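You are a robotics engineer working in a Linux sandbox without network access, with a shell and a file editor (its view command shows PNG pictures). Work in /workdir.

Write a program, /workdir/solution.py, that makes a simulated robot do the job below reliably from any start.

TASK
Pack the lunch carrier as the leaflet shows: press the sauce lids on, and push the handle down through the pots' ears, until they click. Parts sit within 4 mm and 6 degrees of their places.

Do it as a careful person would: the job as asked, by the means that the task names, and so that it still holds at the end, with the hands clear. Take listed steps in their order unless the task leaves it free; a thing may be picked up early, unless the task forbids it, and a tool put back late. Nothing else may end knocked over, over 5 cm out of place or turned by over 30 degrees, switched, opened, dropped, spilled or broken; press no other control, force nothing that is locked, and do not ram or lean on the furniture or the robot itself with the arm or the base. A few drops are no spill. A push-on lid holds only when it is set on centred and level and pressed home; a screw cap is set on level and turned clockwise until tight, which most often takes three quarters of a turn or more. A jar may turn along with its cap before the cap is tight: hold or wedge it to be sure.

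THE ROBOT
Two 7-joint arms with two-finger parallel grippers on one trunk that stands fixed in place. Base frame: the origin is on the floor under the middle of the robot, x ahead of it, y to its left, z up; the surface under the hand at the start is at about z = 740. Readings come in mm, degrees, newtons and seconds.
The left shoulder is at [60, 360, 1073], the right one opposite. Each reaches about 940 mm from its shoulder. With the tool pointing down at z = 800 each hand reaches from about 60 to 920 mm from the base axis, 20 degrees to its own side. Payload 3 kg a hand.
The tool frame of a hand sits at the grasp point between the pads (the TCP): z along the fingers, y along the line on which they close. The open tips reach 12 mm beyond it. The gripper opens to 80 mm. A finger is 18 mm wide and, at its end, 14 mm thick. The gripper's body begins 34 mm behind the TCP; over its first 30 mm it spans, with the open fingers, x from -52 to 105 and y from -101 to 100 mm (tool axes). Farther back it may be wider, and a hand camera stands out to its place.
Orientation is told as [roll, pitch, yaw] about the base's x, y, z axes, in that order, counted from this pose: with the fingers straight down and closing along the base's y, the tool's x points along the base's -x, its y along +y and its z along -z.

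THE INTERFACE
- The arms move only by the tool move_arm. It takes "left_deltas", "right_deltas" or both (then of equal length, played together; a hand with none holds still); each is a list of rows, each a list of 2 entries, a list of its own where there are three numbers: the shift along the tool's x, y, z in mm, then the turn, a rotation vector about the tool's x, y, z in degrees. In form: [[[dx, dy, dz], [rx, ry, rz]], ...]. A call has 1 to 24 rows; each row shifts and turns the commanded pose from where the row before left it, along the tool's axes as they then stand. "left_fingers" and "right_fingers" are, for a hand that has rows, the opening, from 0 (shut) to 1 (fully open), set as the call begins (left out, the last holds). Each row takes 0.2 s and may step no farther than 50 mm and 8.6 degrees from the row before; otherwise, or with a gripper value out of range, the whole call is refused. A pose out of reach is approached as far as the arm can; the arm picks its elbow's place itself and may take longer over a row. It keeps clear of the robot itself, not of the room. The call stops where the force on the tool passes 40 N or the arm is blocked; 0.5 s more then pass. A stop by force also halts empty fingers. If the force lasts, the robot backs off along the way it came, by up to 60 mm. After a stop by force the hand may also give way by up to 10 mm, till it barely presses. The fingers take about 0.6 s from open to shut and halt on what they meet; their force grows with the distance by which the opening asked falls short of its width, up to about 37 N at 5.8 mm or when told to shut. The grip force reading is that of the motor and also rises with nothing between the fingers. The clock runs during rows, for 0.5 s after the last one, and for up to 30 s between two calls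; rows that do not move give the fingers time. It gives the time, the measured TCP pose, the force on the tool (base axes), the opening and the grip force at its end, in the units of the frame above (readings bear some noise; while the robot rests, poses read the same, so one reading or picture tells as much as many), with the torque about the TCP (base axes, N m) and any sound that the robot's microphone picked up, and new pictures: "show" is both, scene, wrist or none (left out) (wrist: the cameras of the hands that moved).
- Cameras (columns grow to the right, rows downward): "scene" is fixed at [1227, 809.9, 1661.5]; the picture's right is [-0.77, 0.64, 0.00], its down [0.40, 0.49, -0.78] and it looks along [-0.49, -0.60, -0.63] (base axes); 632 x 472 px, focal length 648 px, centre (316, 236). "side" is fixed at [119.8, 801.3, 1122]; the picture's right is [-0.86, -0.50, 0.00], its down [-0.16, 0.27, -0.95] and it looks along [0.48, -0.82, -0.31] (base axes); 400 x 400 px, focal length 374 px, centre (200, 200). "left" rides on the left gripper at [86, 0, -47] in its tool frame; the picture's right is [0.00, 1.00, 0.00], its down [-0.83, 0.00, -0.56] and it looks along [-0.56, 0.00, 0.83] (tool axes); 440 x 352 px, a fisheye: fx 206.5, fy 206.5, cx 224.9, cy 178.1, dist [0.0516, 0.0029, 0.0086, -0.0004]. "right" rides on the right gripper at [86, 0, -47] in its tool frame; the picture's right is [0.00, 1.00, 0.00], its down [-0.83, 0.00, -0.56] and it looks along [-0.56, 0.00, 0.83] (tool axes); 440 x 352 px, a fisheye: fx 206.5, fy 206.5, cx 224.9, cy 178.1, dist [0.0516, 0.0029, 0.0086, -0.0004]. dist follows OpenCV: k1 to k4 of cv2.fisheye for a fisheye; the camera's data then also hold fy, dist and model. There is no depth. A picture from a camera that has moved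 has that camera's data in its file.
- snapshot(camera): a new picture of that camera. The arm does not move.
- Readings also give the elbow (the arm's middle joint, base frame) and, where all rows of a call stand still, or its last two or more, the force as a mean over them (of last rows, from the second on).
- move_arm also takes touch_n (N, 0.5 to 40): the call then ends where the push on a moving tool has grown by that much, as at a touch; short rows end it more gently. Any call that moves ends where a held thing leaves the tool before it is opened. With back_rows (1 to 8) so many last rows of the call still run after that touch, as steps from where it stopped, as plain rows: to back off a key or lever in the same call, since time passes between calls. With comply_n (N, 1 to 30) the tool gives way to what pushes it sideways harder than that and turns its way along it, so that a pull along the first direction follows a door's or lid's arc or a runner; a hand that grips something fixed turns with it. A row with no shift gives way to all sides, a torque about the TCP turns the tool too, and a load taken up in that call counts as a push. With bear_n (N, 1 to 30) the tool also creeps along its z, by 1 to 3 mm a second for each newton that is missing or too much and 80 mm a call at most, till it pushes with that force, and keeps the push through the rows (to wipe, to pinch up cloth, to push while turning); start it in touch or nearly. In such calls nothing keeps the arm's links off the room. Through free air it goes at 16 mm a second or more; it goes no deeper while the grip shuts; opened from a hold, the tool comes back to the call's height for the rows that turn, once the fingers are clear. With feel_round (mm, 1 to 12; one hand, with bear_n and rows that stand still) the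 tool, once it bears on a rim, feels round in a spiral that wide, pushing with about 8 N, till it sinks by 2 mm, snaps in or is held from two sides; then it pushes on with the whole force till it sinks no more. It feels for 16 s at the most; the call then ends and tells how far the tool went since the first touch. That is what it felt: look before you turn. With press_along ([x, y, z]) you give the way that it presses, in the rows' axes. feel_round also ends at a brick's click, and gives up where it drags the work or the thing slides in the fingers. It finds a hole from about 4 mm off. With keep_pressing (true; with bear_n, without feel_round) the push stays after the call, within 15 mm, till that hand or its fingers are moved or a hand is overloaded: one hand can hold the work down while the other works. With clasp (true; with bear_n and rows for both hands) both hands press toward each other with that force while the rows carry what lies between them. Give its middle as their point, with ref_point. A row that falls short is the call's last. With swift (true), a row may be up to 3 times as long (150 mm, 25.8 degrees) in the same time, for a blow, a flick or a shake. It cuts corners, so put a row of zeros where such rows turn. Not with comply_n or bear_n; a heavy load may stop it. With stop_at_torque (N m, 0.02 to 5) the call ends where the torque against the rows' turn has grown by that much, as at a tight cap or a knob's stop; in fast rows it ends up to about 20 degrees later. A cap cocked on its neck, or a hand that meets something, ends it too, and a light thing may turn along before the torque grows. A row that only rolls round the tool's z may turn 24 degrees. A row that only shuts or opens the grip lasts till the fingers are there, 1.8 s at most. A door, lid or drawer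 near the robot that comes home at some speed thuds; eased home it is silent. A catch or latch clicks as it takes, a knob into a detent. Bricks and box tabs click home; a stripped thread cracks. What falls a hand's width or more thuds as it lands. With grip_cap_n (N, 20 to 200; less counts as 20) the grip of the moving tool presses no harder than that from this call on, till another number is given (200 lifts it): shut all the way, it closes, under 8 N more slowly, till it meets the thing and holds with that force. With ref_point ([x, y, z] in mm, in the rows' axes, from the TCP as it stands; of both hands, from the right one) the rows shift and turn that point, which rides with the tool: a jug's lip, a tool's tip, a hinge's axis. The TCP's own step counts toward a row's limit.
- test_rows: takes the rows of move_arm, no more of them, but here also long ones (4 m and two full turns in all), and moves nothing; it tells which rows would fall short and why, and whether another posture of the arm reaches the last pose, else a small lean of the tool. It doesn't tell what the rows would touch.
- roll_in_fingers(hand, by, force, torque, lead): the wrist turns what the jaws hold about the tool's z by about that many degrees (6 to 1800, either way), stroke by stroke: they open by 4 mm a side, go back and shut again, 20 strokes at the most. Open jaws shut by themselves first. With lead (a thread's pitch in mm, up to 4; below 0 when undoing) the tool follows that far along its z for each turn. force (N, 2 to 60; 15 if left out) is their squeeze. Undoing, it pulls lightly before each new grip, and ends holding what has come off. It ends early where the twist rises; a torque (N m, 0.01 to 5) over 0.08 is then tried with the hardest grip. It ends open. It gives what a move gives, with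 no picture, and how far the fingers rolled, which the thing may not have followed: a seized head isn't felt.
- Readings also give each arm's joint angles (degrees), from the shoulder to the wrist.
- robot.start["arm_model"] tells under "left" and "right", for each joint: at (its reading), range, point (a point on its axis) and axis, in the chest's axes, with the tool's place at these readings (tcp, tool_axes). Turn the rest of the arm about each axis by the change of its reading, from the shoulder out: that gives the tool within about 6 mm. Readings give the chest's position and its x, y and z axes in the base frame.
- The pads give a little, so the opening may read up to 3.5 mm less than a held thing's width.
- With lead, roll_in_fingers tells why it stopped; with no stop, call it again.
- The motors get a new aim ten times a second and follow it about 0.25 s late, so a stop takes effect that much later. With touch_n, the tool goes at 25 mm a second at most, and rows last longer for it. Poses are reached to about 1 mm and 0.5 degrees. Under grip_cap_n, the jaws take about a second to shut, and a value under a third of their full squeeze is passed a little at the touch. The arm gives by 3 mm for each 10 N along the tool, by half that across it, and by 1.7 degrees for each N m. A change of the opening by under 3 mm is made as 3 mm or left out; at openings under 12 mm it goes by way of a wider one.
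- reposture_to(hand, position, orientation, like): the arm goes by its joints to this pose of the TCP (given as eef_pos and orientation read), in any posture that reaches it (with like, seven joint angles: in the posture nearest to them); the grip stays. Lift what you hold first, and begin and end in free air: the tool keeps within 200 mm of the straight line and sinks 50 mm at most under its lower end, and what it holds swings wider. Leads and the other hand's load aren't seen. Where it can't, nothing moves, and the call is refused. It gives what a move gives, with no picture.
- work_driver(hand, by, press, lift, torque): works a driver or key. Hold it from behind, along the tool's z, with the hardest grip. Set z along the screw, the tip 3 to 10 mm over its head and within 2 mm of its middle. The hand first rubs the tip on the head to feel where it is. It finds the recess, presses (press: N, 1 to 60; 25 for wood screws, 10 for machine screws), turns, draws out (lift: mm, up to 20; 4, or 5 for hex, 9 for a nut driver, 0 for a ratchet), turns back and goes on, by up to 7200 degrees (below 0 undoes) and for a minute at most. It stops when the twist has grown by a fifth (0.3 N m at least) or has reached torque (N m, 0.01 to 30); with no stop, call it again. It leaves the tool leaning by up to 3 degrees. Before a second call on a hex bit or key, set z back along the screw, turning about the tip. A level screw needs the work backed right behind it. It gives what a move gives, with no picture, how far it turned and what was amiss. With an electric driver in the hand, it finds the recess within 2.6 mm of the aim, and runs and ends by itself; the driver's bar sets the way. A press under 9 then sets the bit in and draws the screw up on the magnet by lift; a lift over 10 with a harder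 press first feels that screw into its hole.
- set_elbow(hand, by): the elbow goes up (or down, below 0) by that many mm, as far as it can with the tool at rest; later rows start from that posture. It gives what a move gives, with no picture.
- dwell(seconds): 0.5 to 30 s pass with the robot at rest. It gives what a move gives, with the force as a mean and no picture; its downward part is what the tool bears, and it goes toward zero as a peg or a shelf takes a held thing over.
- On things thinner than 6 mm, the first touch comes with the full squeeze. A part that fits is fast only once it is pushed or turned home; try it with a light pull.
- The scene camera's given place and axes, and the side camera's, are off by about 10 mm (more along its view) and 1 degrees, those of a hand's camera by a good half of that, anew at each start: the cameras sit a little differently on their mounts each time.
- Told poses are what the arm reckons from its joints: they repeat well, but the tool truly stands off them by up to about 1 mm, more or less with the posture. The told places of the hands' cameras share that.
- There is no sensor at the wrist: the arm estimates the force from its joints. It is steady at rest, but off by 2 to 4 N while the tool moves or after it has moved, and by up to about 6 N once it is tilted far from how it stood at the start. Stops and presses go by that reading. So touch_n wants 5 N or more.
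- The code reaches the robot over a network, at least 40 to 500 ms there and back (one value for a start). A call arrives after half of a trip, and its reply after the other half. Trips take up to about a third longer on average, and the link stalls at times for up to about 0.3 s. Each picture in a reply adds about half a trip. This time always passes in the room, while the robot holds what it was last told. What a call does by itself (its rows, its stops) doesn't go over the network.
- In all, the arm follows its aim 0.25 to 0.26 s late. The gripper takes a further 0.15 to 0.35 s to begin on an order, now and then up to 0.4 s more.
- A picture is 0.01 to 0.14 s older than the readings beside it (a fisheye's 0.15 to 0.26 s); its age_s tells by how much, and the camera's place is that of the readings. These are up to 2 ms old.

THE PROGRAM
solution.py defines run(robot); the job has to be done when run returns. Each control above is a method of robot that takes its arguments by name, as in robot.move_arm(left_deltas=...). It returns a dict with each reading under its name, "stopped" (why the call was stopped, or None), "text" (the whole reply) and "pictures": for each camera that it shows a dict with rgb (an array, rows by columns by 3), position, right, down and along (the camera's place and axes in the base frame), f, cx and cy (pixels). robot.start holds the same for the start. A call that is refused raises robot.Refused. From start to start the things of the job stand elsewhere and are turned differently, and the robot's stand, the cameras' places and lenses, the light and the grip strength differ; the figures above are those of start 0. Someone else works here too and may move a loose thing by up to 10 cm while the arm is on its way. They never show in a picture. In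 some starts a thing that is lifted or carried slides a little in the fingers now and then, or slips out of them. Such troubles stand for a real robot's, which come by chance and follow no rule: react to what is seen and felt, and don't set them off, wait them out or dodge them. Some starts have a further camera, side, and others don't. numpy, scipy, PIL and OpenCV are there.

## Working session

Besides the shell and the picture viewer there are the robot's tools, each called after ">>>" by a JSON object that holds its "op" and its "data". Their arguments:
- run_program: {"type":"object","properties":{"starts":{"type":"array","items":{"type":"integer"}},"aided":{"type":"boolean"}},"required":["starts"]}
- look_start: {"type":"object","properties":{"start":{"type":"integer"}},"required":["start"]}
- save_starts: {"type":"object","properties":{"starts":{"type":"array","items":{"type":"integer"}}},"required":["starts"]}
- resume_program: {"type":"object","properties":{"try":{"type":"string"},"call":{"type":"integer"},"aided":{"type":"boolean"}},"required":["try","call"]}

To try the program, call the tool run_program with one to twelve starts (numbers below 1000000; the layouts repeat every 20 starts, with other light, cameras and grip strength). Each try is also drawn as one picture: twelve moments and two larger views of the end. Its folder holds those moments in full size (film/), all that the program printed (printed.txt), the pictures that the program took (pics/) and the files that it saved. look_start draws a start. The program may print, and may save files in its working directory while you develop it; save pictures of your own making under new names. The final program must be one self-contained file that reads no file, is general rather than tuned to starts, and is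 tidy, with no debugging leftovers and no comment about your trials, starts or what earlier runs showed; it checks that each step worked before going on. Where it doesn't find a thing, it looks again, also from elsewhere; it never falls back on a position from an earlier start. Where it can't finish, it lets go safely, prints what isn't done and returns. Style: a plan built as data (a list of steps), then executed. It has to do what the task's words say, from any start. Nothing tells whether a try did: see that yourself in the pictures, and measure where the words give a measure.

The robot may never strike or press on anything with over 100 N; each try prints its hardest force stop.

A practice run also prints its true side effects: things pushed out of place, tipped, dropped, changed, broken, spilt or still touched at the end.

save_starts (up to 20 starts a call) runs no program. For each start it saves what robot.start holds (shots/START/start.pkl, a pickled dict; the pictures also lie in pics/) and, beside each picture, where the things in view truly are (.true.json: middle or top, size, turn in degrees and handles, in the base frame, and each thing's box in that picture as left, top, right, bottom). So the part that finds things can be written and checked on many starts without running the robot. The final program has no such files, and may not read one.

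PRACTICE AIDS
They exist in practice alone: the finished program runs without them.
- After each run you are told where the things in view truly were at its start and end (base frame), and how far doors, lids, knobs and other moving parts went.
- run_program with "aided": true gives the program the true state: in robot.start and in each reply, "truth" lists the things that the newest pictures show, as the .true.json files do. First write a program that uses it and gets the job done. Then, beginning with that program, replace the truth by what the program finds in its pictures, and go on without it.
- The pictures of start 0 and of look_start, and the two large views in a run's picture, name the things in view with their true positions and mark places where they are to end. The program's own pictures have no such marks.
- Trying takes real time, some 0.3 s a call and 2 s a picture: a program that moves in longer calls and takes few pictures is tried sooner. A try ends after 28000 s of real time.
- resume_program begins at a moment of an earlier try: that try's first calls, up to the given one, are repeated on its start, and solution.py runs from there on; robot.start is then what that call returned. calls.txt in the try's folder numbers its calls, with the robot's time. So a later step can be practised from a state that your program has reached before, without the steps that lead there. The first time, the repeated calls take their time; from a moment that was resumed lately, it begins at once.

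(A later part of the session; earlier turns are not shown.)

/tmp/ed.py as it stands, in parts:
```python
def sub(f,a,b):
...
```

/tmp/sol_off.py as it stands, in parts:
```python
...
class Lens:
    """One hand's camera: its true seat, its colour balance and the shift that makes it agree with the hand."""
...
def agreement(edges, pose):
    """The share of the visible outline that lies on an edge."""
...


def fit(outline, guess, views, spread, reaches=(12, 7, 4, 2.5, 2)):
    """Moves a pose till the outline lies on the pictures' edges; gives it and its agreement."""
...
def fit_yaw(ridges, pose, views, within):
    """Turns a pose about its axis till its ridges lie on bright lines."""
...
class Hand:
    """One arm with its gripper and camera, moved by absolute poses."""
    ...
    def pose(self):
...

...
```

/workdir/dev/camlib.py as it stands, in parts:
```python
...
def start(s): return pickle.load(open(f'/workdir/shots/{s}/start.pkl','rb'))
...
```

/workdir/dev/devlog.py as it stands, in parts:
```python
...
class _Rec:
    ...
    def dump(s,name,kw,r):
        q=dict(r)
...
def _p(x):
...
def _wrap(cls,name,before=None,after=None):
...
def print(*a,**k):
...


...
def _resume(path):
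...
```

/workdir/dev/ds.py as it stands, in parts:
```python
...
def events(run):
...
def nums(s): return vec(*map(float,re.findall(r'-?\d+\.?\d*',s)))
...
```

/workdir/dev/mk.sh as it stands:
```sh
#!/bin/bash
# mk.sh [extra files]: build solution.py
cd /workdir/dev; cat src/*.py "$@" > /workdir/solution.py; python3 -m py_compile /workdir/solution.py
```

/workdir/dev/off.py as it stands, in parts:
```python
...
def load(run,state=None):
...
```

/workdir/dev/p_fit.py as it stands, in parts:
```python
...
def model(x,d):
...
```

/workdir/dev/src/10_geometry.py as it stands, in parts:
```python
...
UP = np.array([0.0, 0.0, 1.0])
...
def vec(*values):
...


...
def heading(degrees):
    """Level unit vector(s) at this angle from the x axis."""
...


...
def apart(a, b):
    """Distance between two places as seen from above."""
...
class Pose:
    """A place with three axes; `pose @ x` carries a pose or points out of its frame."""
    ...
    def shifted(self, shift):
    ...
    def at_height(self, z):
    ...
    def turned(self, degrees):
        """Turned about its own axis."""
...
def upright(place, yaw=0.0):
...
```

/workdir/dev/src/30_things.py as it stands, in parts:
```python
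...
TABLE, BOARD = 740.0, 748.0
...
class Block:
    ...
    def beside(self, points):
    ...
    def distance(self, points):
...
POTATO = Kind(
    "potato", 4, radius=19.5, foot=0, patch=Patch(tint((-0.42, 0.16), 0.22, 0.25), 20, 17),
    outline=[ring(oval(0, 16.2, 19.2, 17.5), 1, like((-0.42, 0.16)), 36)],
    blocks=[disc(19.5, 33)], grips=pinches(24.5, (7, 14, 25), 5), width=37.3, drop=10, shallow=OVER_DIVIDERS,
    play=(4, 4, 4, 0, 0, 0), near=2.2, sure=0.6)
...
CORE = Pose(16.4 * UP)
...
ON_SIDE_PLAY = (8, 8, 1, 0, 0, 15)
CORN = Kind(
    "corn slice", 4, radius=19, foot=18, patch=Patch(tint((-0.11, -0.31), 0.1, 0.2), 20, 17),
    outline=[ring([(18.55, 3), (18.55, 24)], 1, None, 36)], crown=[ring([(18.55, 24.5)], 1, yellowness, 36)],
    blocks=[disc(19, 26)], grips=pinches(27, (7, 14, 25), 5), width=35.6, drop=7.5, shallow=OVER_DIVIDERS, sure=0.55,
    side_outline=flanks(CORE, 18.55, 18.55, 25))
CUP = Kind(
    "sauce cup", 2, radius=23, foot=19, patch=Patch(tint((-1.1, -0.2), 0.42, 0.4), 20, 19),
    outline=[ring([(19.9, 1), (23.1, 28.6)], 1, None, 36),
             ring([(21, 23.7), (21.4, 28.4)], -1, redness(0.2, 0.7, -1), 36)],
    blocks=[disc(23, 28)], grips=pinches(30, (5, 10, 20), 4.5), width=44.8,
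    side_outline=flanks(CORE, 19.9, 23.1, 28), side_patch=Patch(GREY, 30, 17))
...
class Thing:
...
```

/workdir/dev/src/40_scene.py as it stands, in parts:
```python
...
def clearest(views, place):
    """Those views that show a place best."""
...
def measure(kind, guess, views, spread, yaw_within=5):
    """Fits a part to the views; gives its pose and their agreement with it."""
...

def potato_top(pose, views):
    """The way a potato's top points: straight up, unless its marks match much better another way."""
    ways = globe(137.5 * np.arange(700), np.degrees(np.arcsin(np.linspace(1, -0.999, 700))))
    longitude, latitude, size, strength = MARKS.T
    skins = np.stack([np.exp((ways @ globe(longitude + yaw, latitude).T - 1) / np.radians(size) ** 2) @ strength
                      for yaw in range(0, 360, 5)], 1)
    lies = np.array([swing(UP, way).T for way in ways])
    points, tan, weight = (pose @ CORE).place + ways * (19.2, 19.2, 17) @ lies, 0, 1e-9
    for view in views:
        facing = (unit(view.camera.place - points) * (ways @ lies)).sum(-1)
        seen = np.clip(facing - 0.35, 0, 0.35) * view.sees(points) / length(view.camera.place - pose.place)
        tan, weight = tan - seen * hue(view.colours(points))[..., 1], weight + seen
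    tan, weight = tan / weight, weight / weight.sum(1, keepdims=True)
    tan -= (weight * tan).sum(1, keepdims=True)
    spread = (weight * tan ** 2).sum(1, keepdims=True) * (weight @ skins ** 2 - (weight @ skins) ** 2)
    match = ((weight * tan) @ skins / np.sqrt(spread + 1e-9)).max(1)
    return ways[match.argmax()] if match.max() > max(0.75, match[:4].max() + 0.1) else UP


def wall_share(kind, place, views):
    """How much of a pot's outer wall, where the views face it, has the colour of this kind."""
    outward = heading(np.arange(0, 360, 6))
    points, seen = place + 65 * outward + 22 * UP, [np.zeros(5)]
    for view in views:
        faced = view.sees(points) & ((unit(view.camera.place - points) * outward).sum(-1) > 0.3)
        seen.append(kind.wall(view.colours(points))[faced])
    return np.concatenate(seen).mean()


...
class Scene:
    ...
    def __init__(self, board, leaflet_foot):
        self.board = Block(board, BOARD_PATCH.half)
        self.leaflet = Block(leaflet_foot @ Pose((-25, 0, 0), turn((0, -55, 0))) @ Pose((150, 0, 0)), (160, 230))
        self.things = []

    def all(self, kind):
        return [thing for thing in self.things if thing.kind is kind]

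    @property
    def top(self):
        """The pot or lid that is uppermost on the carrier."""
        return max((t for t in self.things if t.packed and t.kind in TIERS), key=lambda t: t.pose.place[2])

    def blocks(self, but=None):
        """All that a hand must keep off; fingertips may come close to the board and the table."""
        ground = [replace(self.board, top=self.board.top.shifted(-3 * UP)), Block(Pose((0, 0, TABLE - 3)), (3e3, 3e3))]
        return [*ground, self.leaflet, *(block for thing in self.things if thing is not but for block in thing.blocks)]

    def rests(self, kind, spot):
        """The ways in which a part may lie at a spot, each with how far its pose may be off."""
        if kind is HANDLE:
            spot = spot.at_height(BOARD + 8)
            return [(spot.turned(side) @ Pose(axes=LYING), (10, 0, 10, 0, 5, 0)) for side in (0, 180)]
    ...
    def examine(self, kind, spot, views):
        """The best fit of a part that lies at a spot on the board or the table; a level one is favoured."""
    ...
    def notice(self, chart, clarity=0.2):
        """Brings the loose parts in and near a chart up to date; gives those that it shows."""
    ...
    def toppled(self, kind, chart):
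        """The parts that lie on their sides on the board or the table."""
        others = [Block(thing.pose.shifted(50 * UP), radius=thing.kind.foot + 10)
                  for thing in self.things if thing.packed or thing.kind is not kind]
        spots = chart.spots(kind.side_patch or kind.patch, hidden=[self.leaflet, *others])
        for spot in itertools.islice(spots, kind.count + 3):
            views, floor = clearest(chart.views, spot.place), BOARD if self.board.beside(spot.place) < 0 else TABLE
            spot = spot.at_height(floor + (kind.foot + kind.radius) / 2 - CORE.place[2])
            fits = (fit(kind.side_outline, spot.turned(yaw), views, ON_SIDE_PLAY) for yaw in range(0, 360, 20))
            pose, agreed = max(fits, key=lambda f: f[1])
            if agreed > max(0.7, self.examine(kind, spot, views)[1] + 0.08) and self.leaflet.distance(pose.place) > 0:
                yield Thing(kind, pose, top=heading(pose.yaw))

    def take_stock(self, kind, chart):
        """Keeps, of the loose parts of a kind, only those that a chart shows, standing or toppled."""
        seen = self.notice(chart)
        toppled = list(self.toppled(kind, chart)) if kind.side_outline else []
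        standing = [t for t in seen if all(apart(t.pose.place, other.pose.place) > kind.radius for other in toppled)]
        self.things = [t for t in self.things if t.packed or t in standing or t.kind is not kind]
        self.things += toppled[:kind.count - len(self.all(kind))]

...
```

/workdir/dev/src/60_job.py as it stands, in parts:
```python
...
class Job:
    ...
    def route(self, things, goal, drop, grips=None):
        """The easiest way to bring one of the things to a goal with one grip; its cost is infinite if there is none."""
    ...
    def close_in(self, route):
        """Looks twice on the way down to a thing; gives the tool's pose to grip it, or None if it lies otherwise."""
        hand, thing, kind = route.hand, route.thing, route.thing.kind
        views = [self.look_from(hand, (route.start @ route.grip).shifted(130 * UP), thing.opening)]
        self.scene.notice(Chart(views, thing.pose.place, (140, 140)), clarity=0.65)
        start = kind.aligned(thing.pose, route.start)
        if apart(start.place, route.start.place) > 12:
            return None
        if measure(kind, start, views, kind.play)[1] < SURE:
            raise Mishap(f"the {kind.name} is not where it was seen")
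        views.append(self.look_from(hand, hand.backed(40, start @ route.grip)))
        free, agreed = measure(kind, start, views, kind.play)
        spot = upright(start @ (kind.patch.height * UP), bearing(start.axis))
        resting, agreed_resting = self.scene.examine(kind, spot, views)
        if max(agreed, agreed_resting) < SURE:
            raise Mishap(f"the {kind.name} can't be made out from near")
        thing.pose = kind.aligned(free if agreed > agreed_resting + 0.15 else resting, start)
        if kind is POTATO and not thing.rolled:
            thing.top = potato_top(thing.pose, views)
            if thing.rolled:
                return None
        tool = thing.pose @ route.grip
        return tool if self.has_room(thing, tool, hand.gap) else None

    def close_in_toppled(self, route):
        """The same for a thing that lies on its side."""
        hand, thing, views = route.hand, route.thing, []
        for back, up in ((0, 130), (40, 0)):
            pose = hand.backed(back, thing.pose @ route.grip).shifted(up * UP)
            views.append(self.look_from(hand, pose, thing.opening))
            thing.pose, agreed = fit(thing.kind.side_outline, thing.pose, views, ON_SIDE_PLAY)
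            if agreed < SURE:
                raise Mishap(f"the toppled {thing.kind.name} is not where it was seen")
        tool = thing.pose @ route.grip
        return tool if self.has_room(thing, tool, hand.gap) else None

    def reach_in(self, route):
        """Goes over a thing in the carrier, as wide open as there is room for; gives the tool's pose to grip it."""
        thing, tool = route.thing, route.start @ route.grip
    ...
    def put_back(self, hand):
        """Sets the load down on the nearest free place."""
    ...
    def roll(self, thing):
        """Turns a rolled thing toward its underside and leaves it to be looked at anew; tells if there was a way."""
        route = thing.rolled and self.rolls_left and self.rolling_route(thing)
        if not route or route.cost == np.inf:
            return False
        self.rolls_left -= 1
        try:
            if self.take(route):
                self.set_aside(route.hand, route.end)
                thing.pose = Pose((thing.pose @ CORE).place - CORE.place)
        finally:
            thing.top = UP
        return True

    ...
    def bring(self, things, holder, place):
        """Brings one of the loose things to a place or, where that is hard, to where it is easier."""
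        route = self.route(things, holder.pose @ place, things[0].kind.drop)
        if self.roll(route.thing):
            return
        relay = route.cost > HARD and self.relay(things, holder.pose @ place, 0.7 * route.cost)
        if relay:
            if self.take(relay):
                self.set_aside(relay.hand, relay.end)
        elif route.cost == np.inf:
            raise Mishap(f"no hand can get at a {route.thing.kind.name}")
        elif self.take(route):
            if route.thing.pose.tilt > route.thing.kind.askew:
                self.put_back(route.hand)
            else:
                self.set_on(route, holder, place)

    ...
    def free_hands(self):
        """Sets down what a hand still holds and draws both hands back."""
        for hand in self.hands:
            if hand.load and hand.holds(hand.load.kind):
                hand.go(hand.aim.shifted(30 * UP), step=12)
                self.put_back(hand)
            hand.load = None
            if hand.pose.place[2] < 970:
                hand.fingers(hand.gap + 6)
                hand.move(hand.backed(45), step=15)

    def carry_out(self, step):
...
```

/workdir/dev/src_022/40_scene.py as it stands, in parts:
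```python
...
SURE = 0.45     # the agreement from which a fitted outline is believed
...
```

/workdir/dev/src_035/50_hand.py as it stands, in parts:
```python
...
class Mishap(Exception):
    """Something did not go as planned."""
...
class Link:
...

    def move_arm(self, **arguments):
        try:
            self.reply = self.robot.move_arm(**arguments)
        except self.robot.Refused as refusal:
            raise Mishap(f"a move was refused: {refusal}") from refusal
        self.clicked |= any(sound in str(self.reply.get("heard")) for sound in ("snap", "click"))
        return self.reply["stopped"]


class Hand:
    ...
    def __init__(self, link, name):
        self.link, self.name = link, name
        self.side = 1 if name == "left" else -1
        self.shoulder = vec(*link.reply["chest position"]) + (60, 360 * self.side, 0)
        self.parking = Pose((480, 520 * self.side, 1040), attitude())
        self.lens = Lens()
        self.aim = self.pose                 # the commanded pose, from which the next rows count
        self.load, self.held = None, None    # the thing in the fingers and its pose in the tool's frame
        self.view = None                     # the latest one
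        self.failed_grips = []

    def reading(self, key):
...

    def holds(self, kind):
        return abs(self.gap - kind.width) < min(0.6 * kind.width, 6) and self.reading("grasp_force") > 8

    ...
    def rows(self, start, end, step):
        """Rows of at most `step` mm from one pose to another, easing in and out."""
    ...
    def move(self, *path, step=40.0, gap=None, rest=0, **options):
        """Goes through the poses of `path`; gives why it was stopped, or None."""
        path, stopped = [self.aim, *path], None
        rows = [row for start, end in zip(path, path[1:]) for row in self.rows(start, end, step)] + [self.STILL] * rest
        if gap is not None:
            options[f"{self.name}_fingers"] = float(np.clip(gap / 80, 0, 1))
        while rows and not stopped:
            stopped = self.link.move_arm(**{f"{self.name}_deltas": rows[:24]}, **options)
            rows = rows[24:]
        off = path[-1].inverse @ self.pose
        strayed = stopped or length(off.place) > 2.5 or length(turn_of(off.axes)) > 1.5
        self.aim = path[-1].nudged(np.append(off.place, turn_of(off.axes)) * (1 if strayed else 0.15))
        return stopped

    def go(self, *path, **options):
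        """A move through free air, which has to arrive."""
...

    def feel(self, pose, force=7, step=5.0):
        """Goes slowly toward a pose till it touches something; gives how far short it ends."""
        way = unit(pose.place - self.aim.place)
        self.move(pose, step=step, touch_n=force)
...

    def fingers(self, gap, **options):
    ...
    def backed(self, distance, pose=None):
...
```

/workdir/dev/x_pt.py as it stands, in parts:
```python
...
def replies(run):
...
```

```bash
cd /workdir/dev; f=../runs/037_start1222/log.txt; n=$(grep -n "did not arrive: out" $f | head -1 | cut -d: -f1); sed -n "$((n+11)),$((n+24))p" $f | sed 's/  */ /g' | cut -c1-300; python3 - <<'EOF'
import pickle,numpy as np
def R(run):
    f=open(f'/workdir/runs/{run}/replies.pkl','rb'); o=[]
    while True:
        try:o.append(pickle.load(f))
        except EOFError: return o
r=R('037_start1222')
print([ (j['range']) for j in r[0][3]['arm_model']['left']['joints']] if 'joints' in r[0][3]['arm_model']['left'] else r[0][3]['arm_model']['left'])
for n,name,kw,q in r:
    if n in (0,285,292,297,298,299,300,302,305,308,312,314,316,318): print(n,q['left_eef_pos'],np.round(q['left_joint angles']),q['left_elbow'])
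r=R('037_start1224')
for n,name,kw,q in r:
    if 'left_deltas' in kw and 340<n<470 and len(kw['left_deltas'])>10: print(n,q['left_eef_pos'],q['left_orientation'],np.round(q['left_joint angles']),q['left_elbow'])
EOF
```

```text
 #309 l t631 n6 [547.1, 263.4, 852.2] [0.1, -24.9, -45.0] F [-0.1, 0.8, -1.1] g 55.7 0.0
TAG survey sauce cup
 #310 l t632 n12 [534.7, 306.1, 882.8] [-2.4, -21.1, -36.9] F [0.3, 1.2, 0.0] g 55.7 0.1 left hand out of reach, approached as far as the arm can: row 3 (row 3: joint 1, 6 at its end (1 is at the shoulder); short by 12.0 mm and 2.0 degrees
PRINT a sauce cup into each ring of the green pot: the left hand did not arrive: out of reach
 #311 l t634 n5 {'fingers': 0.77} [534.8, 305.7, 883.0] [-2.1, -20.8, -37.0] F [0.6, 0.4, -0.9] g 61.6 0.0
 #312 l t636 n7 [526.2, 310.8, 907.0] [-1.2, -21.0, -37.3] F [0.1, -0.2, -0.4] g 61.6 0.1 left hand out of reach, approached as far as the arm can: row 5 (row 5: joint 1, 6 at its end (1 is at the shoulder); short by 10.0 mm and 1.0 degrees
TAG survey sauce cup
 #313 l t637 n11 [523.6, 316.4, 909.9] [-1.2, -20.4, -35.5] F [-0.1, 0.5, -1.4] g 61.6 0.1 left hand out of reach, approached as far as the arm can: row 2 (row 2: joint 1, 6 at its end (1 is at the shoulder); short by 21.0 mm and 3.0 degrees
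PRINT a sauce cup into each ring of the green pot: the left hand did not arrive: out of reach
 #314 l t639 n5 {'fingers': 0.84} [523.1, 317.1, 910.2] [-1.2, -20.4, -35.6] F [0.0, 0.0, -1.1] g 67.8 0.1
 #315 l t640 n7 [517.8, 320.3, 926.1] [-0.8, -20.8, -35.7] F [0.6, 0.0, -2.0] g 67.8 0.1 left hand out of reach, approached as far as the arm can: row 4 (row 4: joint 1, 6 at its end (1 is at the shoulder); short by 10.0 mm and 1.0 degrees
TAG survey sauce cup
 #316 l t641 n10 [514.7, 326.3, 929.3] [-0.2, -20.3, -34.5] F [-0.9, -0.5, -0.5] g 67.8 0.0 left hand out of reach, approached as far as the arm can: row 2 (row 2: joint 1, 6 at its end (1 is at the shoulder); short by 22.0 mm and 4.0 degrees
PRINT a sauce cup into each ring of the green pot: the left hand did not arrive: out of reach
{'at': [0.28, -10.2, 0.68, 128.55, 0.15, 61.65, 0.84], 'range': [[-164.0, 164.0], [-99.0, 99.0], [-164.0, 164.0], [6.0, 174.0], [-164.0, 164.0], [-33.0, 179.0], [-209.0, 119.0]], 'point': [[60.0, 360.0, 0.0], [60.0, 360.0, 0.0], [4.0, 360.3, 311.0], [85.2, 358.9, 325.6], [462.3, 352.9, 215.9], [462.3, 352.9, 215.9], [550.3, 351.5, 108.9]], 'axis': [[0.0, 0.0, -1.0], [0.0049, 1.0, 0.0], [0.1771, -0.0009, -0.9842], [0.0166, 0.9999, 0.0021], [-0.8799, 0.0136, 0.4749], [0.0154, 0.9999, -0.0002], [0.0001, 0.0002, 1.0]], 'slides': [False, False, False, False, False, False, False], 'tcp': [550.3, 351.5, 8.9], 'tool_axes': [[-1.0, 0.0008, 0.0001], [0.0008, 1.0, -0.0002], [-0.0001, -0.0002, -1.0]]}
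0 [550.5, 351.3, 1081.9] [  0. -10.   1. 129.   0.  62.   1.] [84.9, 359.0, 1398.9]
285 [480.9, 520.7, 1040.2] [-49. -16.  27. 139.   9.  56. -28.] [77.0, 322.1, 1397.0]
292 [538.3, 250.6, 807.5] [-107.  -34.  129.  141.    2.   15.   87.] [184.0, 168.1, 1307.0]
297 [546.8, 265.4, 796.4] [-112.  -35.  132.  140.    1.   12.   86.] [201.0, 171.9, 1299.9]
298 [572.9, 137.6, 867.0] [-106.  -31.  123.  135.  -63.  -10.    1.] [182.0, 183.0, 1319.0]
299 [589.9, 54.1, 912.6] [-86. -55. 106. 133. -41. -33. -92.] [121.1, 82.9, 1234.9]
300 [590.0, 53.4, 841.3] [-101.  -50.  132.  134.   -4.  -33. -131.] [171.0, 99.0, 1234.1]
302 [574.3, 234.5, 818.7] [-155.  -36.  151.  121.  -98.  -32.   62.] [297.9, 292.1, 1286.1]
305 [573.8, 237.4, 771.4] [-157.  -42.  153.  122.  -86.  -33.   52.] [320.0, 288.9, 1258.1]
308 [560.0, 249.9, 811.4] [-157.  -35.  152.  126.  -94.  -33.   57.] [296.9, 302.2, 1290.0]
312 [526.2, 310.8, 907.0] [-164.  -19.  154.  124. -133.  -33.   96.] [234.8, 345.9, 1349.1]
314 [523.1, 317.1, 910.2] [-162.  -18.  152.  125. -134.  -33.   99.] [231.0, 345.0, 1351.0]
316 [514.7, 326.3, 929.3] [-162.  -14.  153.  126. -140.  -33.  105.] [213.0, 351.1, 1360.9]
318 [508.4, 328.9, 944.1] [-160.  -11.  151.  127. -143.  -33.  108.] [198.9, 352.9, 1368.9]
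345 [508.0, -176.7, 914.6] [0.2, 50.3, 179.9] [ 111.   57.  -62.  112.    2.   13. -108.] [26.1, 67.0, 1214.0]
346 [508.1, -176.2, 793.8] [0.3, 50.1, 179.9] [ 106.   70.  -55.  107.    6.    7. -102.] [41.1, 40.0, 1135.0]
351 [476.6, 357.2, 1017.6] [7.9, -8.7, -42.5] [ 134.   34. -132.  153.   37.   45.  -68.] [13.0, 220.9, 1364.9]
360 [619.5, -19.5, 1010.4] [0.1, 14.8, 0.2] [ 67.  47. -54.  74.  40.  91.  14.] [225.0, 143.9, 1255.2]
366 [495.1, -175.2, 907.1] [-0.2, -24.9, -0.5] [108.  54. -61. 104.  41.  36.  32.] [42.9, 71.8, 1226.0]
374 [475.8, 54.0, 816.0] [-0.6, 40.3, -135.4] [104.  44. -56. 132. -10.  28. -71.] [67.0, 99.1, 1268.8]
379 [479.3, 53.9, 908.2] [-0.1, 5.3, -105.2] [ 88.  16. -51. 132.  12.  41. -76.] [128.0, 223.9, 1362.0]
387 [568.5, -195.9, 933.5] [0.2, 4.4, -90.1] [ 70.  55. -37.  64.  27.  73. -54.] [206.9, 98.9, 1203.2]
394 [580.1, -154.9, 966.4] [-0.3, 18.0, -150.2] [  76.   43.  -37.   83.    8.   57. -106.] [172.1, 117.0, 1260.1]
396 [555.3, 162.5, 908.3] [-0.2, -5.0, -29.9] [ 87.  24. -64. 132.  38.  38. -34.] [142.9, 202.9, 1346.9]
404 [589.2, -176.7, 932.6] [-0.2, -4.8, -89.2] [ 69.  50. -36.  74.  34.  64. -60.] [207.0, 113.1, 1226.8]
411 [573.6, -199.0, 966.6] [-0.3, 18.1, -165.1] [  77.   46.  -37.   78.   11.   56. -120.] [171.1, 105.0, 1244.0]
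413 [483.3, 491.3, 1036.1] [-0.1, -0.7, -6.8] [ 48. -34. -61. 140. -33.  62.   2.] [18.2, 514.1, 1358.0]
439 [478.7, 274.0, 891.5] [0.0, 0.1, -75.1] [ 98. -22. -91. 149. -38.  37. -36.] [158.1, 465.9, 1365.9]
447 [578.3, -70.1, 943.7] [-0.1, -0.4, -87.5] [164. -75. -93.  92. -75.  86. -13.] [377.0, 366.0, 1150.0]
449 [479.6, 231.8, 809.0] [0.3, 0.0, -45.0] [ 109.  -78. -101.  141.  -91.   74.   24.] [239.0, 628.2, 1125.0]
456 [478.8, 520.3, 1039.7] [-0.3, -0.1, 0.1] [ 69. -74. -69. 134. -64.  93.  27.] [24.9, 663.8, 1188.0]
464 [620.7, -19.6, 1009.9] [0.0, 15.1, 0.2] [ 50.  37. -26.  75.  23.  85.  22.] [247.9, 190.2, 1279.0]
```

```bash
cd /workdir; for d in runs/02[2-9]* runs/03[0-5]*; do n=$(grep -c "out of reach" $d/printed.txt 2>/dev/null); [ "${n:-0}" != 0 ] && echo "$(basename $d) $n"; done; grep -l "out of reach" runs/02[5-9]*/log.txt runs/034*/log.txt 2>/dev/null | wc -l; ls runs/02[5-9]*/log.txt | wc -l; grep -h "out of reach" runs/02[5-9]*/log.txt | sed -E 's/.*\(row [0-9]+: //' | cut -c1-90 | sort | uniq -c | sort -rn | head; grep -l reposture runs/*/calls.txt | head
```

```text
026_start608 1
028_start833 9
030_start1011 1
15
60
      9 the arm is stretched; short by 7.0 mm and 0.0 degrees)
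      9 PRINT a potato into each quarter of the blue pot: the right hand did not arrive: out of re
      6 the arm is stretched; short by 4.0 mm and 3.0 degrees)
      4 the arm is stretched; short by 6.0 mm and 0.0 degrees)
      3 the arm is stretched; short by 9.0 mm and 0.0 degrees)
      2 the arm is stretched; short by 8.0 mm and 0.0 degrees)
      2 the arm is stretched; short by 6.0 mm and 5.0 degrees)
      2 the arm is stretched; short by 5.0 mm and 4.0 degrees)
      2 the arm is stretched; short by 3.0 mm and 3.0 degrees)
      1 the arm is stretched; short by 15.0 mm and 0.0 degrees)
```

```bash
cd /workdir/dev; cat > t_top3.py <<'EOF'
from off import *
from ds import events,nums
import re
from multiprocessing import Pool
def side(kind,pose,views,step=20):
    spot=upright(pose.place).shifted(((kind.foot+kind.radius)/2-16.4)*UP)
    return max((fit(kind.side_outline,spot.turned(y),views,ON_SIDE_PLAY) for y in range(0,360,step)),key=lambda f:f[1])
def one(run):
    A=load(run); out=[]
    for n,l in events(run):
        m=re.match(r'TOOK True (corn slice|sauce cup)\[(.*?)\]y(\S+?)t(\S+) .*tilt (\d+)',l)
        if m:
            kind=CORN if m[1][0]=='c' else CUP; ks=[k for k in A if k<=n][-2:]; vs=[A[k] for k in ks]; p=upright(nums(m[2]),float(m[3]))
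            if p.place[2]>770 or n-ks[-1]!=4 or ks[1]-ks[0]!=2: continue
            if int(m[5])>60: p=p.at_height(748)
            up=measure(kind,p,vs,kind.play)[1]; out.append(('near',m[1],run,n,int(m[5]),up,side(kind,p,vs)[1]))
        m=re.match(r'CHECK (corn slice|sauce cup) err .*true-est \[(.*?)\] tilt (\d+)',l)
        if m:
            kind=CORN if m[1][0]=='c' else CUP; v=A[max(k for k in A if k<=n)]; nm='corn' if kind is CORN else 'chilli'
            t=min((t for t in v.truth if nm in t['name']),key=lambda t:apart(t['centre'],v.camera.place))
            p=Pose((*t['centre'][:2],797.5 if kind is CORN else 842.5)); q,up=fit(kind.outline+list(kind.crown),p,[v],(4,4,0,0,0,0))
            out.append(('insp',m[1],run,n,t['tilt'],up,side(kind,q,[v])[1]))
    return out
runs=[os.path.basename(p) for p in sorted(glob.glob('/workdir/runs/037_*')+glob.glob('/workdir/runs/029_*')+glob.glob('/workdir/runs/028_*'))]
t0=time.time()
with Pool(2) as P: R=[r for o in P.map(one,runs) for r in o]
pickle.dump(R,open('/tmp/top3.pkl','wb')); print(time.time()-t0)
for w in ('near','insp'):
  for k in ('corn slice','sauce cup'):
    U=np.array([r[5:] for r in R if r[:2]==(w,k) and r[4]<45]); print(w,k,'upright n',len(U),'up pct',np.percentile(U[:,0],[0,2,10,50]),'side',np.percentile(U[:,1],[50,90,98,100]),'diff',np.percentile(U[:,1]-U[:,0],[50,90,98,100]))
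    print('   lying',[(round(r[5],2),round(r[6],2)) for r in R if r[:2]==(w,k) and r[4]>45])
EOF
timeout 570 python3 t_top3.py 2>&1 | sed 's/np.float64//g' | tail -20
```

```text
108.81907439231873
Traceback (most recent call last):
  File "/workdir/dev/t_top3.py", line 30, in <module>
    U=np.array([r[5:] for r in R if r[:2]==(w,k) and r[4]<45]); print(w,k,'upright n',len(U),'up pct',np.percentile(U[:,0],[0,2,10,50]),'side',np.percentile(U[:,1],[50,90,98,100]),'diff',np.percentile(U[:,1]-U[:,0],[50,90,98,100]))
                                                                                                                    ~^^^^^
IndexError: too many indices for array: array is 1-dimensional, but 2 were indexed
```

```bash
cd /workdir/dev; sed -i 's/n-ks\[-1\]!=4 or/n-ks[-1] not in (4,5) or/' t_top3.py; grep -B8 "TOOK True corn" ../runs/037_start1232/log.txt | cut -c1-60 | tail -9; python3 -c "
import pickle,collections; R=pickle.load(open('/tmp/top3.pkl','rb')); print(collections.Counter(r[:2] for r in R))"; grep -m2 "TOOK True corn" ../runs/037_start1232/log.txt
```

```text
   #199 r t410 n12  {'fingers': 0.58} [470.4, -316.5, 905.5]
   #200 r t411 n1  {'show': 'wrist'} [470.6, -316.2, 905.5] 
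   #201 r t413 n6   [475.1, -315.7, 814.7] [0.0, 7.2, 14.9] 
   #202 r t414 n1  {'show': 'wrist'} [475.0, -315.6, 814.9] 
   #203 r t415 n2  {'touch_n': 10} [472.5, -315.6, 794.9] [0
   #204 r t417 n7  {'touch_n': 7} [470.3, -316.0, 774.7] [0.
   #205 r t419 n5  {'grip_cap_n': 20.0, 'fingers': 0.0} [470
   #206 r t421 n6   [469.6, -315.9, 800.0] [0.0, 7.1, 14.9] 
TOOK True corn slice[ 465.8 -317.7  748.1]y15.0t0.0 | true-e
Counter({('insp', 'corn slice'): 147, ('insp', 'sauce cup'): 68, ('near', 'sauce cup'): 61})
TOOK True corn slice[ 560.8 -175.5  748. ]y60.0t0.0 | true-est [-0.8  0.5 25. ] tilt 0
TOOK True corn slice[ 462.5 -200.6  747.9]y135.0t0.0 | true-est [ 0.5 -1.4 25.1] tilt 0
```

```bash
cd /workdir/dev; sed -i 's/ks=\[k for k in A if k<=n\]\[-2:\]/ks=sorted(k for k in A if k<=n)[-2:]/' t_top3.py; timeout 570 python3 t_top3.py 2>&1 | sed 's/np.float64//g' | tail -20
```

```text
210.14211416244507
near corn slice upright n 153 up pct [0.34 0.66 0.74 0.83] side [0.62 0.67 0.69 0.72] diff [-0.21 -0.14 -0.08  0.21]
   lying [((0.68), (0.74)), ((0.51), (0.69)), ((0.51), (0.7)), ((0.55), (0.6)), ((0.55), (0.62)), ((0.57), (0.7)), ((0.51), (0.64)), ((0.4), (0.75)), ((0.66), (0.75)), ((0.52), (0.77)), ((0.54), (0.61)), ((0.51), (0.63)), ((0.59), (0.7))]
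near sauce cup upright n 80 up pct [0.58 0.61 0.69 0.84] side [0.6  0.65 0.67 0.68] diff [-0.24 -0.06  0.04  0.08]
   lying [((0.36), (0.63)), ((0.39), (0.53)), ((0.15), (0.98)), ((0.12), (0.98)), ((0.35), (0.59)), ((0.37), (0.76)), ((0.1), (0.94)), ((0.13), (0.98))]
insp corn slice upright n 142 up pct [0.83 0.84 0.86 0.9 ] side [0.55 0.59 0.62 0.65] diff [-0.34 -0.29 -0.25 -0.24]
   lying [((0.48), (0.86)), ((0.53), (0.86)), ((0.52), (0.88)), ((0.47), (0.95)), ((0.45), (0.88))]
insp sauce cup upright n 68 up pct [0.59 0.61 0.65 0.82] side [0.6  0.66 0.69 0.71] diff [-0.21 -0.08 -0.02  0.01]
   lying []
```

```bash
cd /workdir/dev; cat > /tmp/e4.py <<'EOF'
import sys,re; sys.path.insert(0,'/tmp')
from ed import sub
s=open('/workdir/dev/src/40_scene.py').read()
a=s[s.index('            views, floor = clearest(chart.views, spot.place), BOARD'):s.index('    def take_stock')]
sub('src/40_scene.py',a,'''            views, floor = clearest(chart.views, spot.place), BOARD if self.board.beside(spot.place) < 0 else TABLE
            pose, agreed = measure_on_side(kind, spot.at_height(floor), views)
            if agreed > max(0.7, self.examine(kind, spot, views)[1] + 0.08) and self.leaflet.distance(pose.place) > 0:
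                yield Thing(kind, pose, top=heading(pose.yaw))

''')
sub('src/40_scene.py','''def potato_top(pose, views):''','''def measure_on_side(kind, spot, views):
    """Fits a part that lies on its side at a spot; gives a level pose, its x toward the top, and the agreement."""
    place = spot.place + (kind.foot + kind.radius) / 2 * UP - CORE.place
    fits = (fit(kind.side_outline, upright(place, yaw), views, ON_SIDE_PLAY) for yaw in range(0, 360, 20))
    return max(fits, key=lambda f: f[1])


def potato_top(pose, views):''')
sub('src/40_scene.py','''def wall_share(kind, place, views):''','''def find_top(thing, views, agreed):
    """Finds how a potato or a corn slice lies; `agreed` tells how well it fits the views as standing."""
    if thing.kind is POTATO:
        thing.top = potato_top(thing.pose, views)
    elif thing.kind is CORN and agreed < 0.75:
        pose, agreed_on_side = measure_on_side(CORN, thing.pose, views)
        if agreed_on_side > max(agreed + 0.04, CORN.sure):
            thing.pose, thing.top = pose, heading(pose.yaw)


def wall_share(kind, place, views):''')
sub('src/40_scene.py','''        seen = self.notice(chart)
        toppled =''','''        self.things = [thing for thing in self.things if not thing.toppled]
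        seen = self.notice(chart)
        toppled =''')
sub('src/60_job.py','''        if kind is POTATO and not thing.rolled:
            thing.top = potato_top(thing.pose, views)
            if thing.rolled:
''','''        if not thing.rolled:
            find_top(thing, views, max(agreed, agreed_resting))
            if thing.rolled:
''')
sub('src/60_job.py','''        if agreed < SURE:
            raise Mishap(f"the {kind.name} is not where it was set")
        if kind.wall:
            thing.pose = fit_yaw(kind.ridges, thing.pose, [view], 10)
        if kind is POTATO:
            thing.top = potato_top(thing.pose, [view])
''','''        find_top(thing, [view], agreed)
        if agreed < SURE and not thing.toppled:
            raise Mishap(f"the {kind.name} is not where it was set")
        if kind.wall:
            thing.pose = fit_yaw(kind.ridges, thing.pose, [view], 10)
''')
sub('src/60_job.py','''        if not route or route.cost == np.inf:
            return False
''','''        if not route or route.cost == np.inf:
            if thing.toppled:
                raise Mishap(f"no hand can right the toppled {thing.kind.name}")
            return False
''')
sub('src/60_job.py','''        if self.roll(route.thing):
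            return
''','''        if self.roll(next((thing for thing in things if thing.toppled), route.thing)):
            return
''')
sub('src/60_job.py','''        """Sets down what a hand still holds and draws both hands back."""
        for hand in self.hands:
            if hand.load and hand.holds(hand.load.kind):
                hand.go(hand.aim.shifted(30 * UP), step=12)
                self.put_back(hand)
            hand.load = None
            if hand.pose.place[2] < 970:
                hand.fingers(hand.gap + 6)
                hand.move(hand.backed(45), step=15)
''','''        """Draws both hands back, frees an arm that is at a joint's end and sets down what a hand still holds."""
        for hand in self.hands:
            jammed = hand.jammed
            if hand.load and not hand.holds(hand.load.kind):
                hand.load = None
            if not hand.load and hand.pose.place[2] < 970:
                hand.fingers(hand.gap + 6)
                hand.move(hand.backed(45), step=15)
            if jammed:
                hand.unwind()
            if hand.load:
                hand.go(hand.aim.shifted(30 * UP), step=12)
                self.put_back(hand)
''')
sub('src/50_hand.py','''    def move_arm(self, **arguments):
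        try:
            self.reply = self.robot.move_arm(**arguments)
''','''    def send(self, control, **arguments):
        try:
            self.reply = control(**arguments)
''')
sub('src/50_hand.py','''stopped = self.link.move_arm(**{f"{self.name}_deltas": rows[:24]}, **options)''','''stopped = self.link.send(self.link.robot.move_arm, **{f"{self.name}_deltas": rows[:24]}, **options)''')
sub('src/50_hand.py','''        self.lens = Lens()
''','''        self.model = link.reply["arm_model"][name]
        self.lens = Lens()
''')
sub('src/50_hand.py','''    def holds(self, kind):
''','''    @property
    def jammed(self):
        """Whether a joint is at the end of its range."""
        return np.abs(vec(*self.model["range"]).T - self.reading("joint angles")).min() < 2

    def holds(self, kind):
''')
sub('src/50_hand.py','''    def feel(self, pose, force=7, step=5.0):
''','''    def unwind(self):
        """Rises as far as it can and parks with the joints near to how they stood at the start."""
        self.move(self.aim.at_height(1100), step=20, touch_n=20)
        self.link.send(self.link.robot.reposture_to, hand=self.name, position=self.parking.place.tolist(),
                       orientation=[0, 0, 0], like=self.model["at"])
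        self.aim = self.pose

    def feel(self, pose, force=7, step=5.0):
''')
sub('src/50_hand.py','step=20, touch_n=20)','step=20)')
EOF
python3 /tmp/e4.py; awk 'length>120{print FILENAME": "FNR}' src/*.py; cat rs.sh; ls ../runs/037_start1222/state*; grep -n "^ *30[0-9] \|^ *31[0-3] " ../runs/037_start1222/calls.txt | tr '\n' ';'
```

```text
#!/bin/bash
# rs.sh run n : build a solution that resumes from state n of a run
echo "_resume('/workdir/runs/$1/state_$2.pkl')" > /tmp/res.py; /workdir/dev/mk.sh devlog.py /tmp/res.py
../runs/037_start1222/state_103.pkl
../runs/037_start1222/state_120.pkl
../runs/037_start1222/state_166.pkl
../runs/037_start1222/state_184.pkl
../runs/037_start1222/state_208.pkl
../runs/037_start1222/state_226.pkl
../runs/037_start1222/state_243.pkl
../runs/037_start1222/state_260.pkl
../runs/037_start1222/state_38.pkl
../runs/037_start1222/state_56.pkl
../runs/037_start1222/state_73.pkl
../runs/037_start1222/state_90.pkl
300:300 612.1 s move_arm;301:301 614.0 s move_arm;302:302 619.4 s move_arm;303:303 620.3 s move_arm;304:304 621.3 s move_arm;305:305 623.7 s move_arm;306:306 625.7 s move_arm;307:307 627.5 s move_arm;308:308 629.3 s move_arm;309:309 631.2 s move_arm;310:310 632.4 s move_arm;311:311 634.4 s move_arm;312:312 636.1 s move_arm;313:313 637.1 s move_arm;
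```

```bash
cd /workdir/dev; cat > /tmp/res.py <<'EOF'

_resume('/workdir/runs/037_start1222/state_260.pkl')
_hi=Hand.__init__
def _hinit(s,link,name):
    link.reply.setdefault('arm_model',_pk.load(open('/workdir/runs/037_start1222/replies.pkl','rb'))[3]['arm_model']); _hi(s,link,name)
Hand.__init__=_hinit
_po=Job.pack_one; _F=[]
def _pack(s,step):
    if not _F: _F.append(1); raise Mishap('first')
    return _po(s,step)
Job.pack_one=_pack
_wrap(Hand,'unwind',lambda s:f"UNWIND {s.name} {_p(s.pose)} {s.reading('joint angles')}",lambda s,m,r:f"UNWOUND {_p(s.pose)} {s.reading('joint angles')} {s.link.reply['text']}")
PLAN=PLAN[4:5]
EOF
./mk.sh devlog.py /tmp/res.py
```

```text
(no output)
```

>>> {"op": "resume_program", "data": {"try": "037_start1222", "call": 310, "aided": true}}

```text
start 1222: the program ran to its end; ended at 762 s after 51 calls; force stops 0; side effects: none; picture: runs/038_start1222/film.png
truly, at the start (base frame, mm): blue carrier pot middle [678.0, -46.0, 773.0], turned 178.0 degrees; yellow carrier pot middle [682.0, 124.0, 773.0], turned -90.0 degrees; green carrier pot middle [521.0, 124.0, 773.0], turned -90.0 degrees; red carrier lid middle [752.0, 321.0, 763.0], turned 107.0 degrees; boiled potato middle [536.0, -275.0, 764.0], turned 166.0 degrees; corn cob slice middle [647.0, -204.0, 761.0], turned 160.0 degrees; boiled potato middle [717.0, -245.0, 764.0], turned -40.0 degrees; corn cob slice middle [633.0, -279.0, 761.0], turned 178.0 degrees; boiled potato middle [528.0, -55.0, 764.0], turned -2.0 degrees; corn cob slice middle [481.0, -220.0, 761.0], turned 91.0 degrees; boiled potato middle [818.0, -301.0, 756.0], turned -87.0 degrees; corn cob slice middle [763.0, -373.0, 759.0], turned 21.0 degrees; chilli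 sauce cup middle [560.0, 334.0, 762.0], turned -90.0 degrees; chilli sauce cup middle [549.0, 268.0, 762.0], turned 86.0 degrees; sauce cup lid middle [456.0, 371.0, 751.0], turned 2.0 degrees; sauce cup lid middle [464.0, 242.0, 752.0], turned -178.0 degrees
truly, at the end (base frame, mm): blue carrier pot middle [678.0, -46.0, 773.0], turned 177.0 degrees; yellow carrier pot middle [678.0, -46.0, 818.0], turned 178.0 degrees; green carrier pot middle [679.0, -45.0, 863.0], turned 178.0 degrees; red carrier lid middle [752.0, 321.0, 763.0], turned 107.0 degrees; boiled potato middle [706.0, -19.0, 769.0], turned 119.0 degrees; corn cob slice middle [704.0, -74.0, 811.0], turned -174.0 degrees; boiled potato middle [651.0, -18.0, 769.0], turned 77.0 degrees; corn cob slice middle [653.0, -18.0, 811.0], turned -139.0 degrees; boiled potato middle [703.0, -74.0, 769.0], turned 11.0 degrees; corn cob slice middle [650.0, -72.0, 811.0], turned 60.0 degrees; boiled potato middle [650.0, -73.0, 769.0], turned -75.0 degrees; corn cob slice middle [707.0, -20.0, 811.0], turned 46.0 degrees; chilli sauce cup middle [560.0, 334.0, 762.0], turned -90.0 degrees; chilli sauce cup middle [576.0, 235.0, 762.0], turned -19.0 degrees; sauce cup lid middle [456.0, 371.0, 751.0], turned 2.0 degrees; sauce cup lid middle [464.0, 242.0, 752.0], turned -178.0 degrees
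a sauce cup into each ring of the green pot: first
Not done: a sauce cup into each ring of the green pot. Reason: the carrier is not to be seen.
```

```bash
cd /workdir/dev; sed 's/  */ /g' ../runs/038_start1222/log.txt | cut -c1-260 | head -30; grep "^FOLLOW" ../runs/038_start1222/log.txt | tail -3; python3 -c "
import pickle
for n in (243,260):
  print([(a,b.round().tolist(),c,d) for a,b,_,c,d in pickle.load(open(f'../runs/037_start1222/state_{n}.pkl','rb'))['things'] if 'pot' in a and 'potato' not in a])"
```

```text
PRINT a sauce cup into each ring of the green pot: first
 #1 l t634 n5 {'fingers': 0.77} [534.7, 305.5, 883.3] [-2.1, -20.8, -37.0] F [0.5, 0.5, -0.8] g 61.6 0.1
 #2 l t636 n7 [526.4, 310.7, 906.8] [-1.2, -21.0, -36.9] F [0.4, -0.1, -0.5] g 61.6 0.1 left hand out of reach, approached as far as the arm can: row 5 (row 5: joint 1, 6 at its end (1 is at the shoulder); short by 10.0 mm and 1.0 degrees
UNWIND left [526.4 310.7 906.8]rpy[ -1. -21. -37.] [-163.9, -18.6, 154.7, 124.6, -132.9, -32.5, 96.7]
 #3 l t637 n13 [523.7, 310.3, 932.7] [0.0, -21.8, -37.2] F [-0.3, -0.1, -1.2] g 61.6 0.1 left hand out of reach, approached as far as the arm can: row 3 (row 3: joint 1, 6 at its end (1 is at the shoulder); short by 10.0 mm and 1.0 degrees
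 #4 l t643 n0 reposture_to {'hand': 'left', 'position': [480.0, 520.0, 1040.0], 'orientation': [0, 0, 0], 'like': [0.28, -10.2, 0.68, 128.55, 0.15, 61.65, 0.84]} [480.0, 519.6, 1040.0] [-0.1, 0.0, -0.3] F [-0.2, 0.4, -0.2] g 61.6 0.0
UNWOUND [ 480. 519.6 1040. ]rpy[-0. 0. -0.] [-8.8, -15.0, -11.7, 139.7, -3.5, 55.1, -18.4] t: 642.8
left_eef_pos: [480.0, 519.6, 1040.0]
left_orientation: [-0.1, 0.0, -0.3]
left_force: [-0.2, 0.4, -0.2]
left_torque: [-0.17, -0.15, -0.03]
left_finger_gap: 61.6
left_grasp_force: 0.0
left_joint angles: [-8.8, -15.0, -11.7, 139.7, -3.5, 55.1, -18.4]
left_elbow: [54.0, 376.0, 1399.1]
right_eef_pos: [480.2, -519.7, 1039.6]
right_orientation: [-0.1, -0.1, 0.0]
right_force: [-0.8, -0.5, -0.2]
right_torque: [0.01, -0.02, 0.03]
right_finger_gap: 13.7
right_grasp_force: 0.0
right_joint angles: [2.4, -16.0, -22.5, 139.7, -7.4, 55.2, -15.1]
right_elbow: [48.2, -392.2, 1398.0]
chest position: [-0.1, 0.1, 1073.0]
chest axes: [[1.0, 0.0, 0.0001], [0.0, 1.0, 0.0], [-0.0001, 0.0, 1.0]]
TAG survey sauce cup
 #5 r t646 n14 {'fingers': 1.0} [619.9, -140.5, 1010.2] [-0.2, 15.2, -0.2] F [-1.1, 0.0, -0.9] g 80.1 0.1
 #6 r t647 n1 {'show': 'wrist'} [619.7, -140.6, 1010.7] [-0.1, 15.2, -0.2] F [-1.6, 0.4, -1.2] g 80.1 0.1
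 #7 r t650 n9 {'fingers': 1.0} [620.5, -360.3, 1010.1] [0.1, 15.1, -0.1] F [-1.8, 0.7, -0.5] g 80.1 0.0
 #8 r t650 n1 {'show': 'wrist'} [620.6, -360.2, 1010.0] [0.1, 15.1, 0.0] F [-1.8, 0.7, -0.6] g 80.1 0.1
FOLLOW False yellow pot[678.3 -44.9 792.9]y177.8t0.1 moved [0. 0.] 0.0 agree 0.30 | true-est [-0.3 -1.1  0.1] tilt 0 yaw 0.2
FOLLOW False yellow pot[678.3 -44.9 792.9]y177.8t0.1 moved [0. 0.] 0.0 agree 0.27 | true-est [-0.3 -1.1  0.1] tilt 0 yaw 0.2
FOLLOW False yellow pot[678.3 -44.9 792.9]y177.8t0.1 moved [0. 0.] 0.0 agree 0.27 | true-est [-0.3 -1.1  0.1] tilt 0 yaw 0.2
[('blue pot', [678.0, -45.0, 748.0], True, True), ('yellow pot', [678.0, -45.0, 793.0], True, True), ('green pot', [522.0, 124.0, 748.0], False, False)]
[('blue pot', [678.0, -45.0, 748.0], True, True), ('yellow pot', [678.0, -45.0, 793.0], True, True), ('green pot', [522.0, 124.0, 748.0], False, False)]
```

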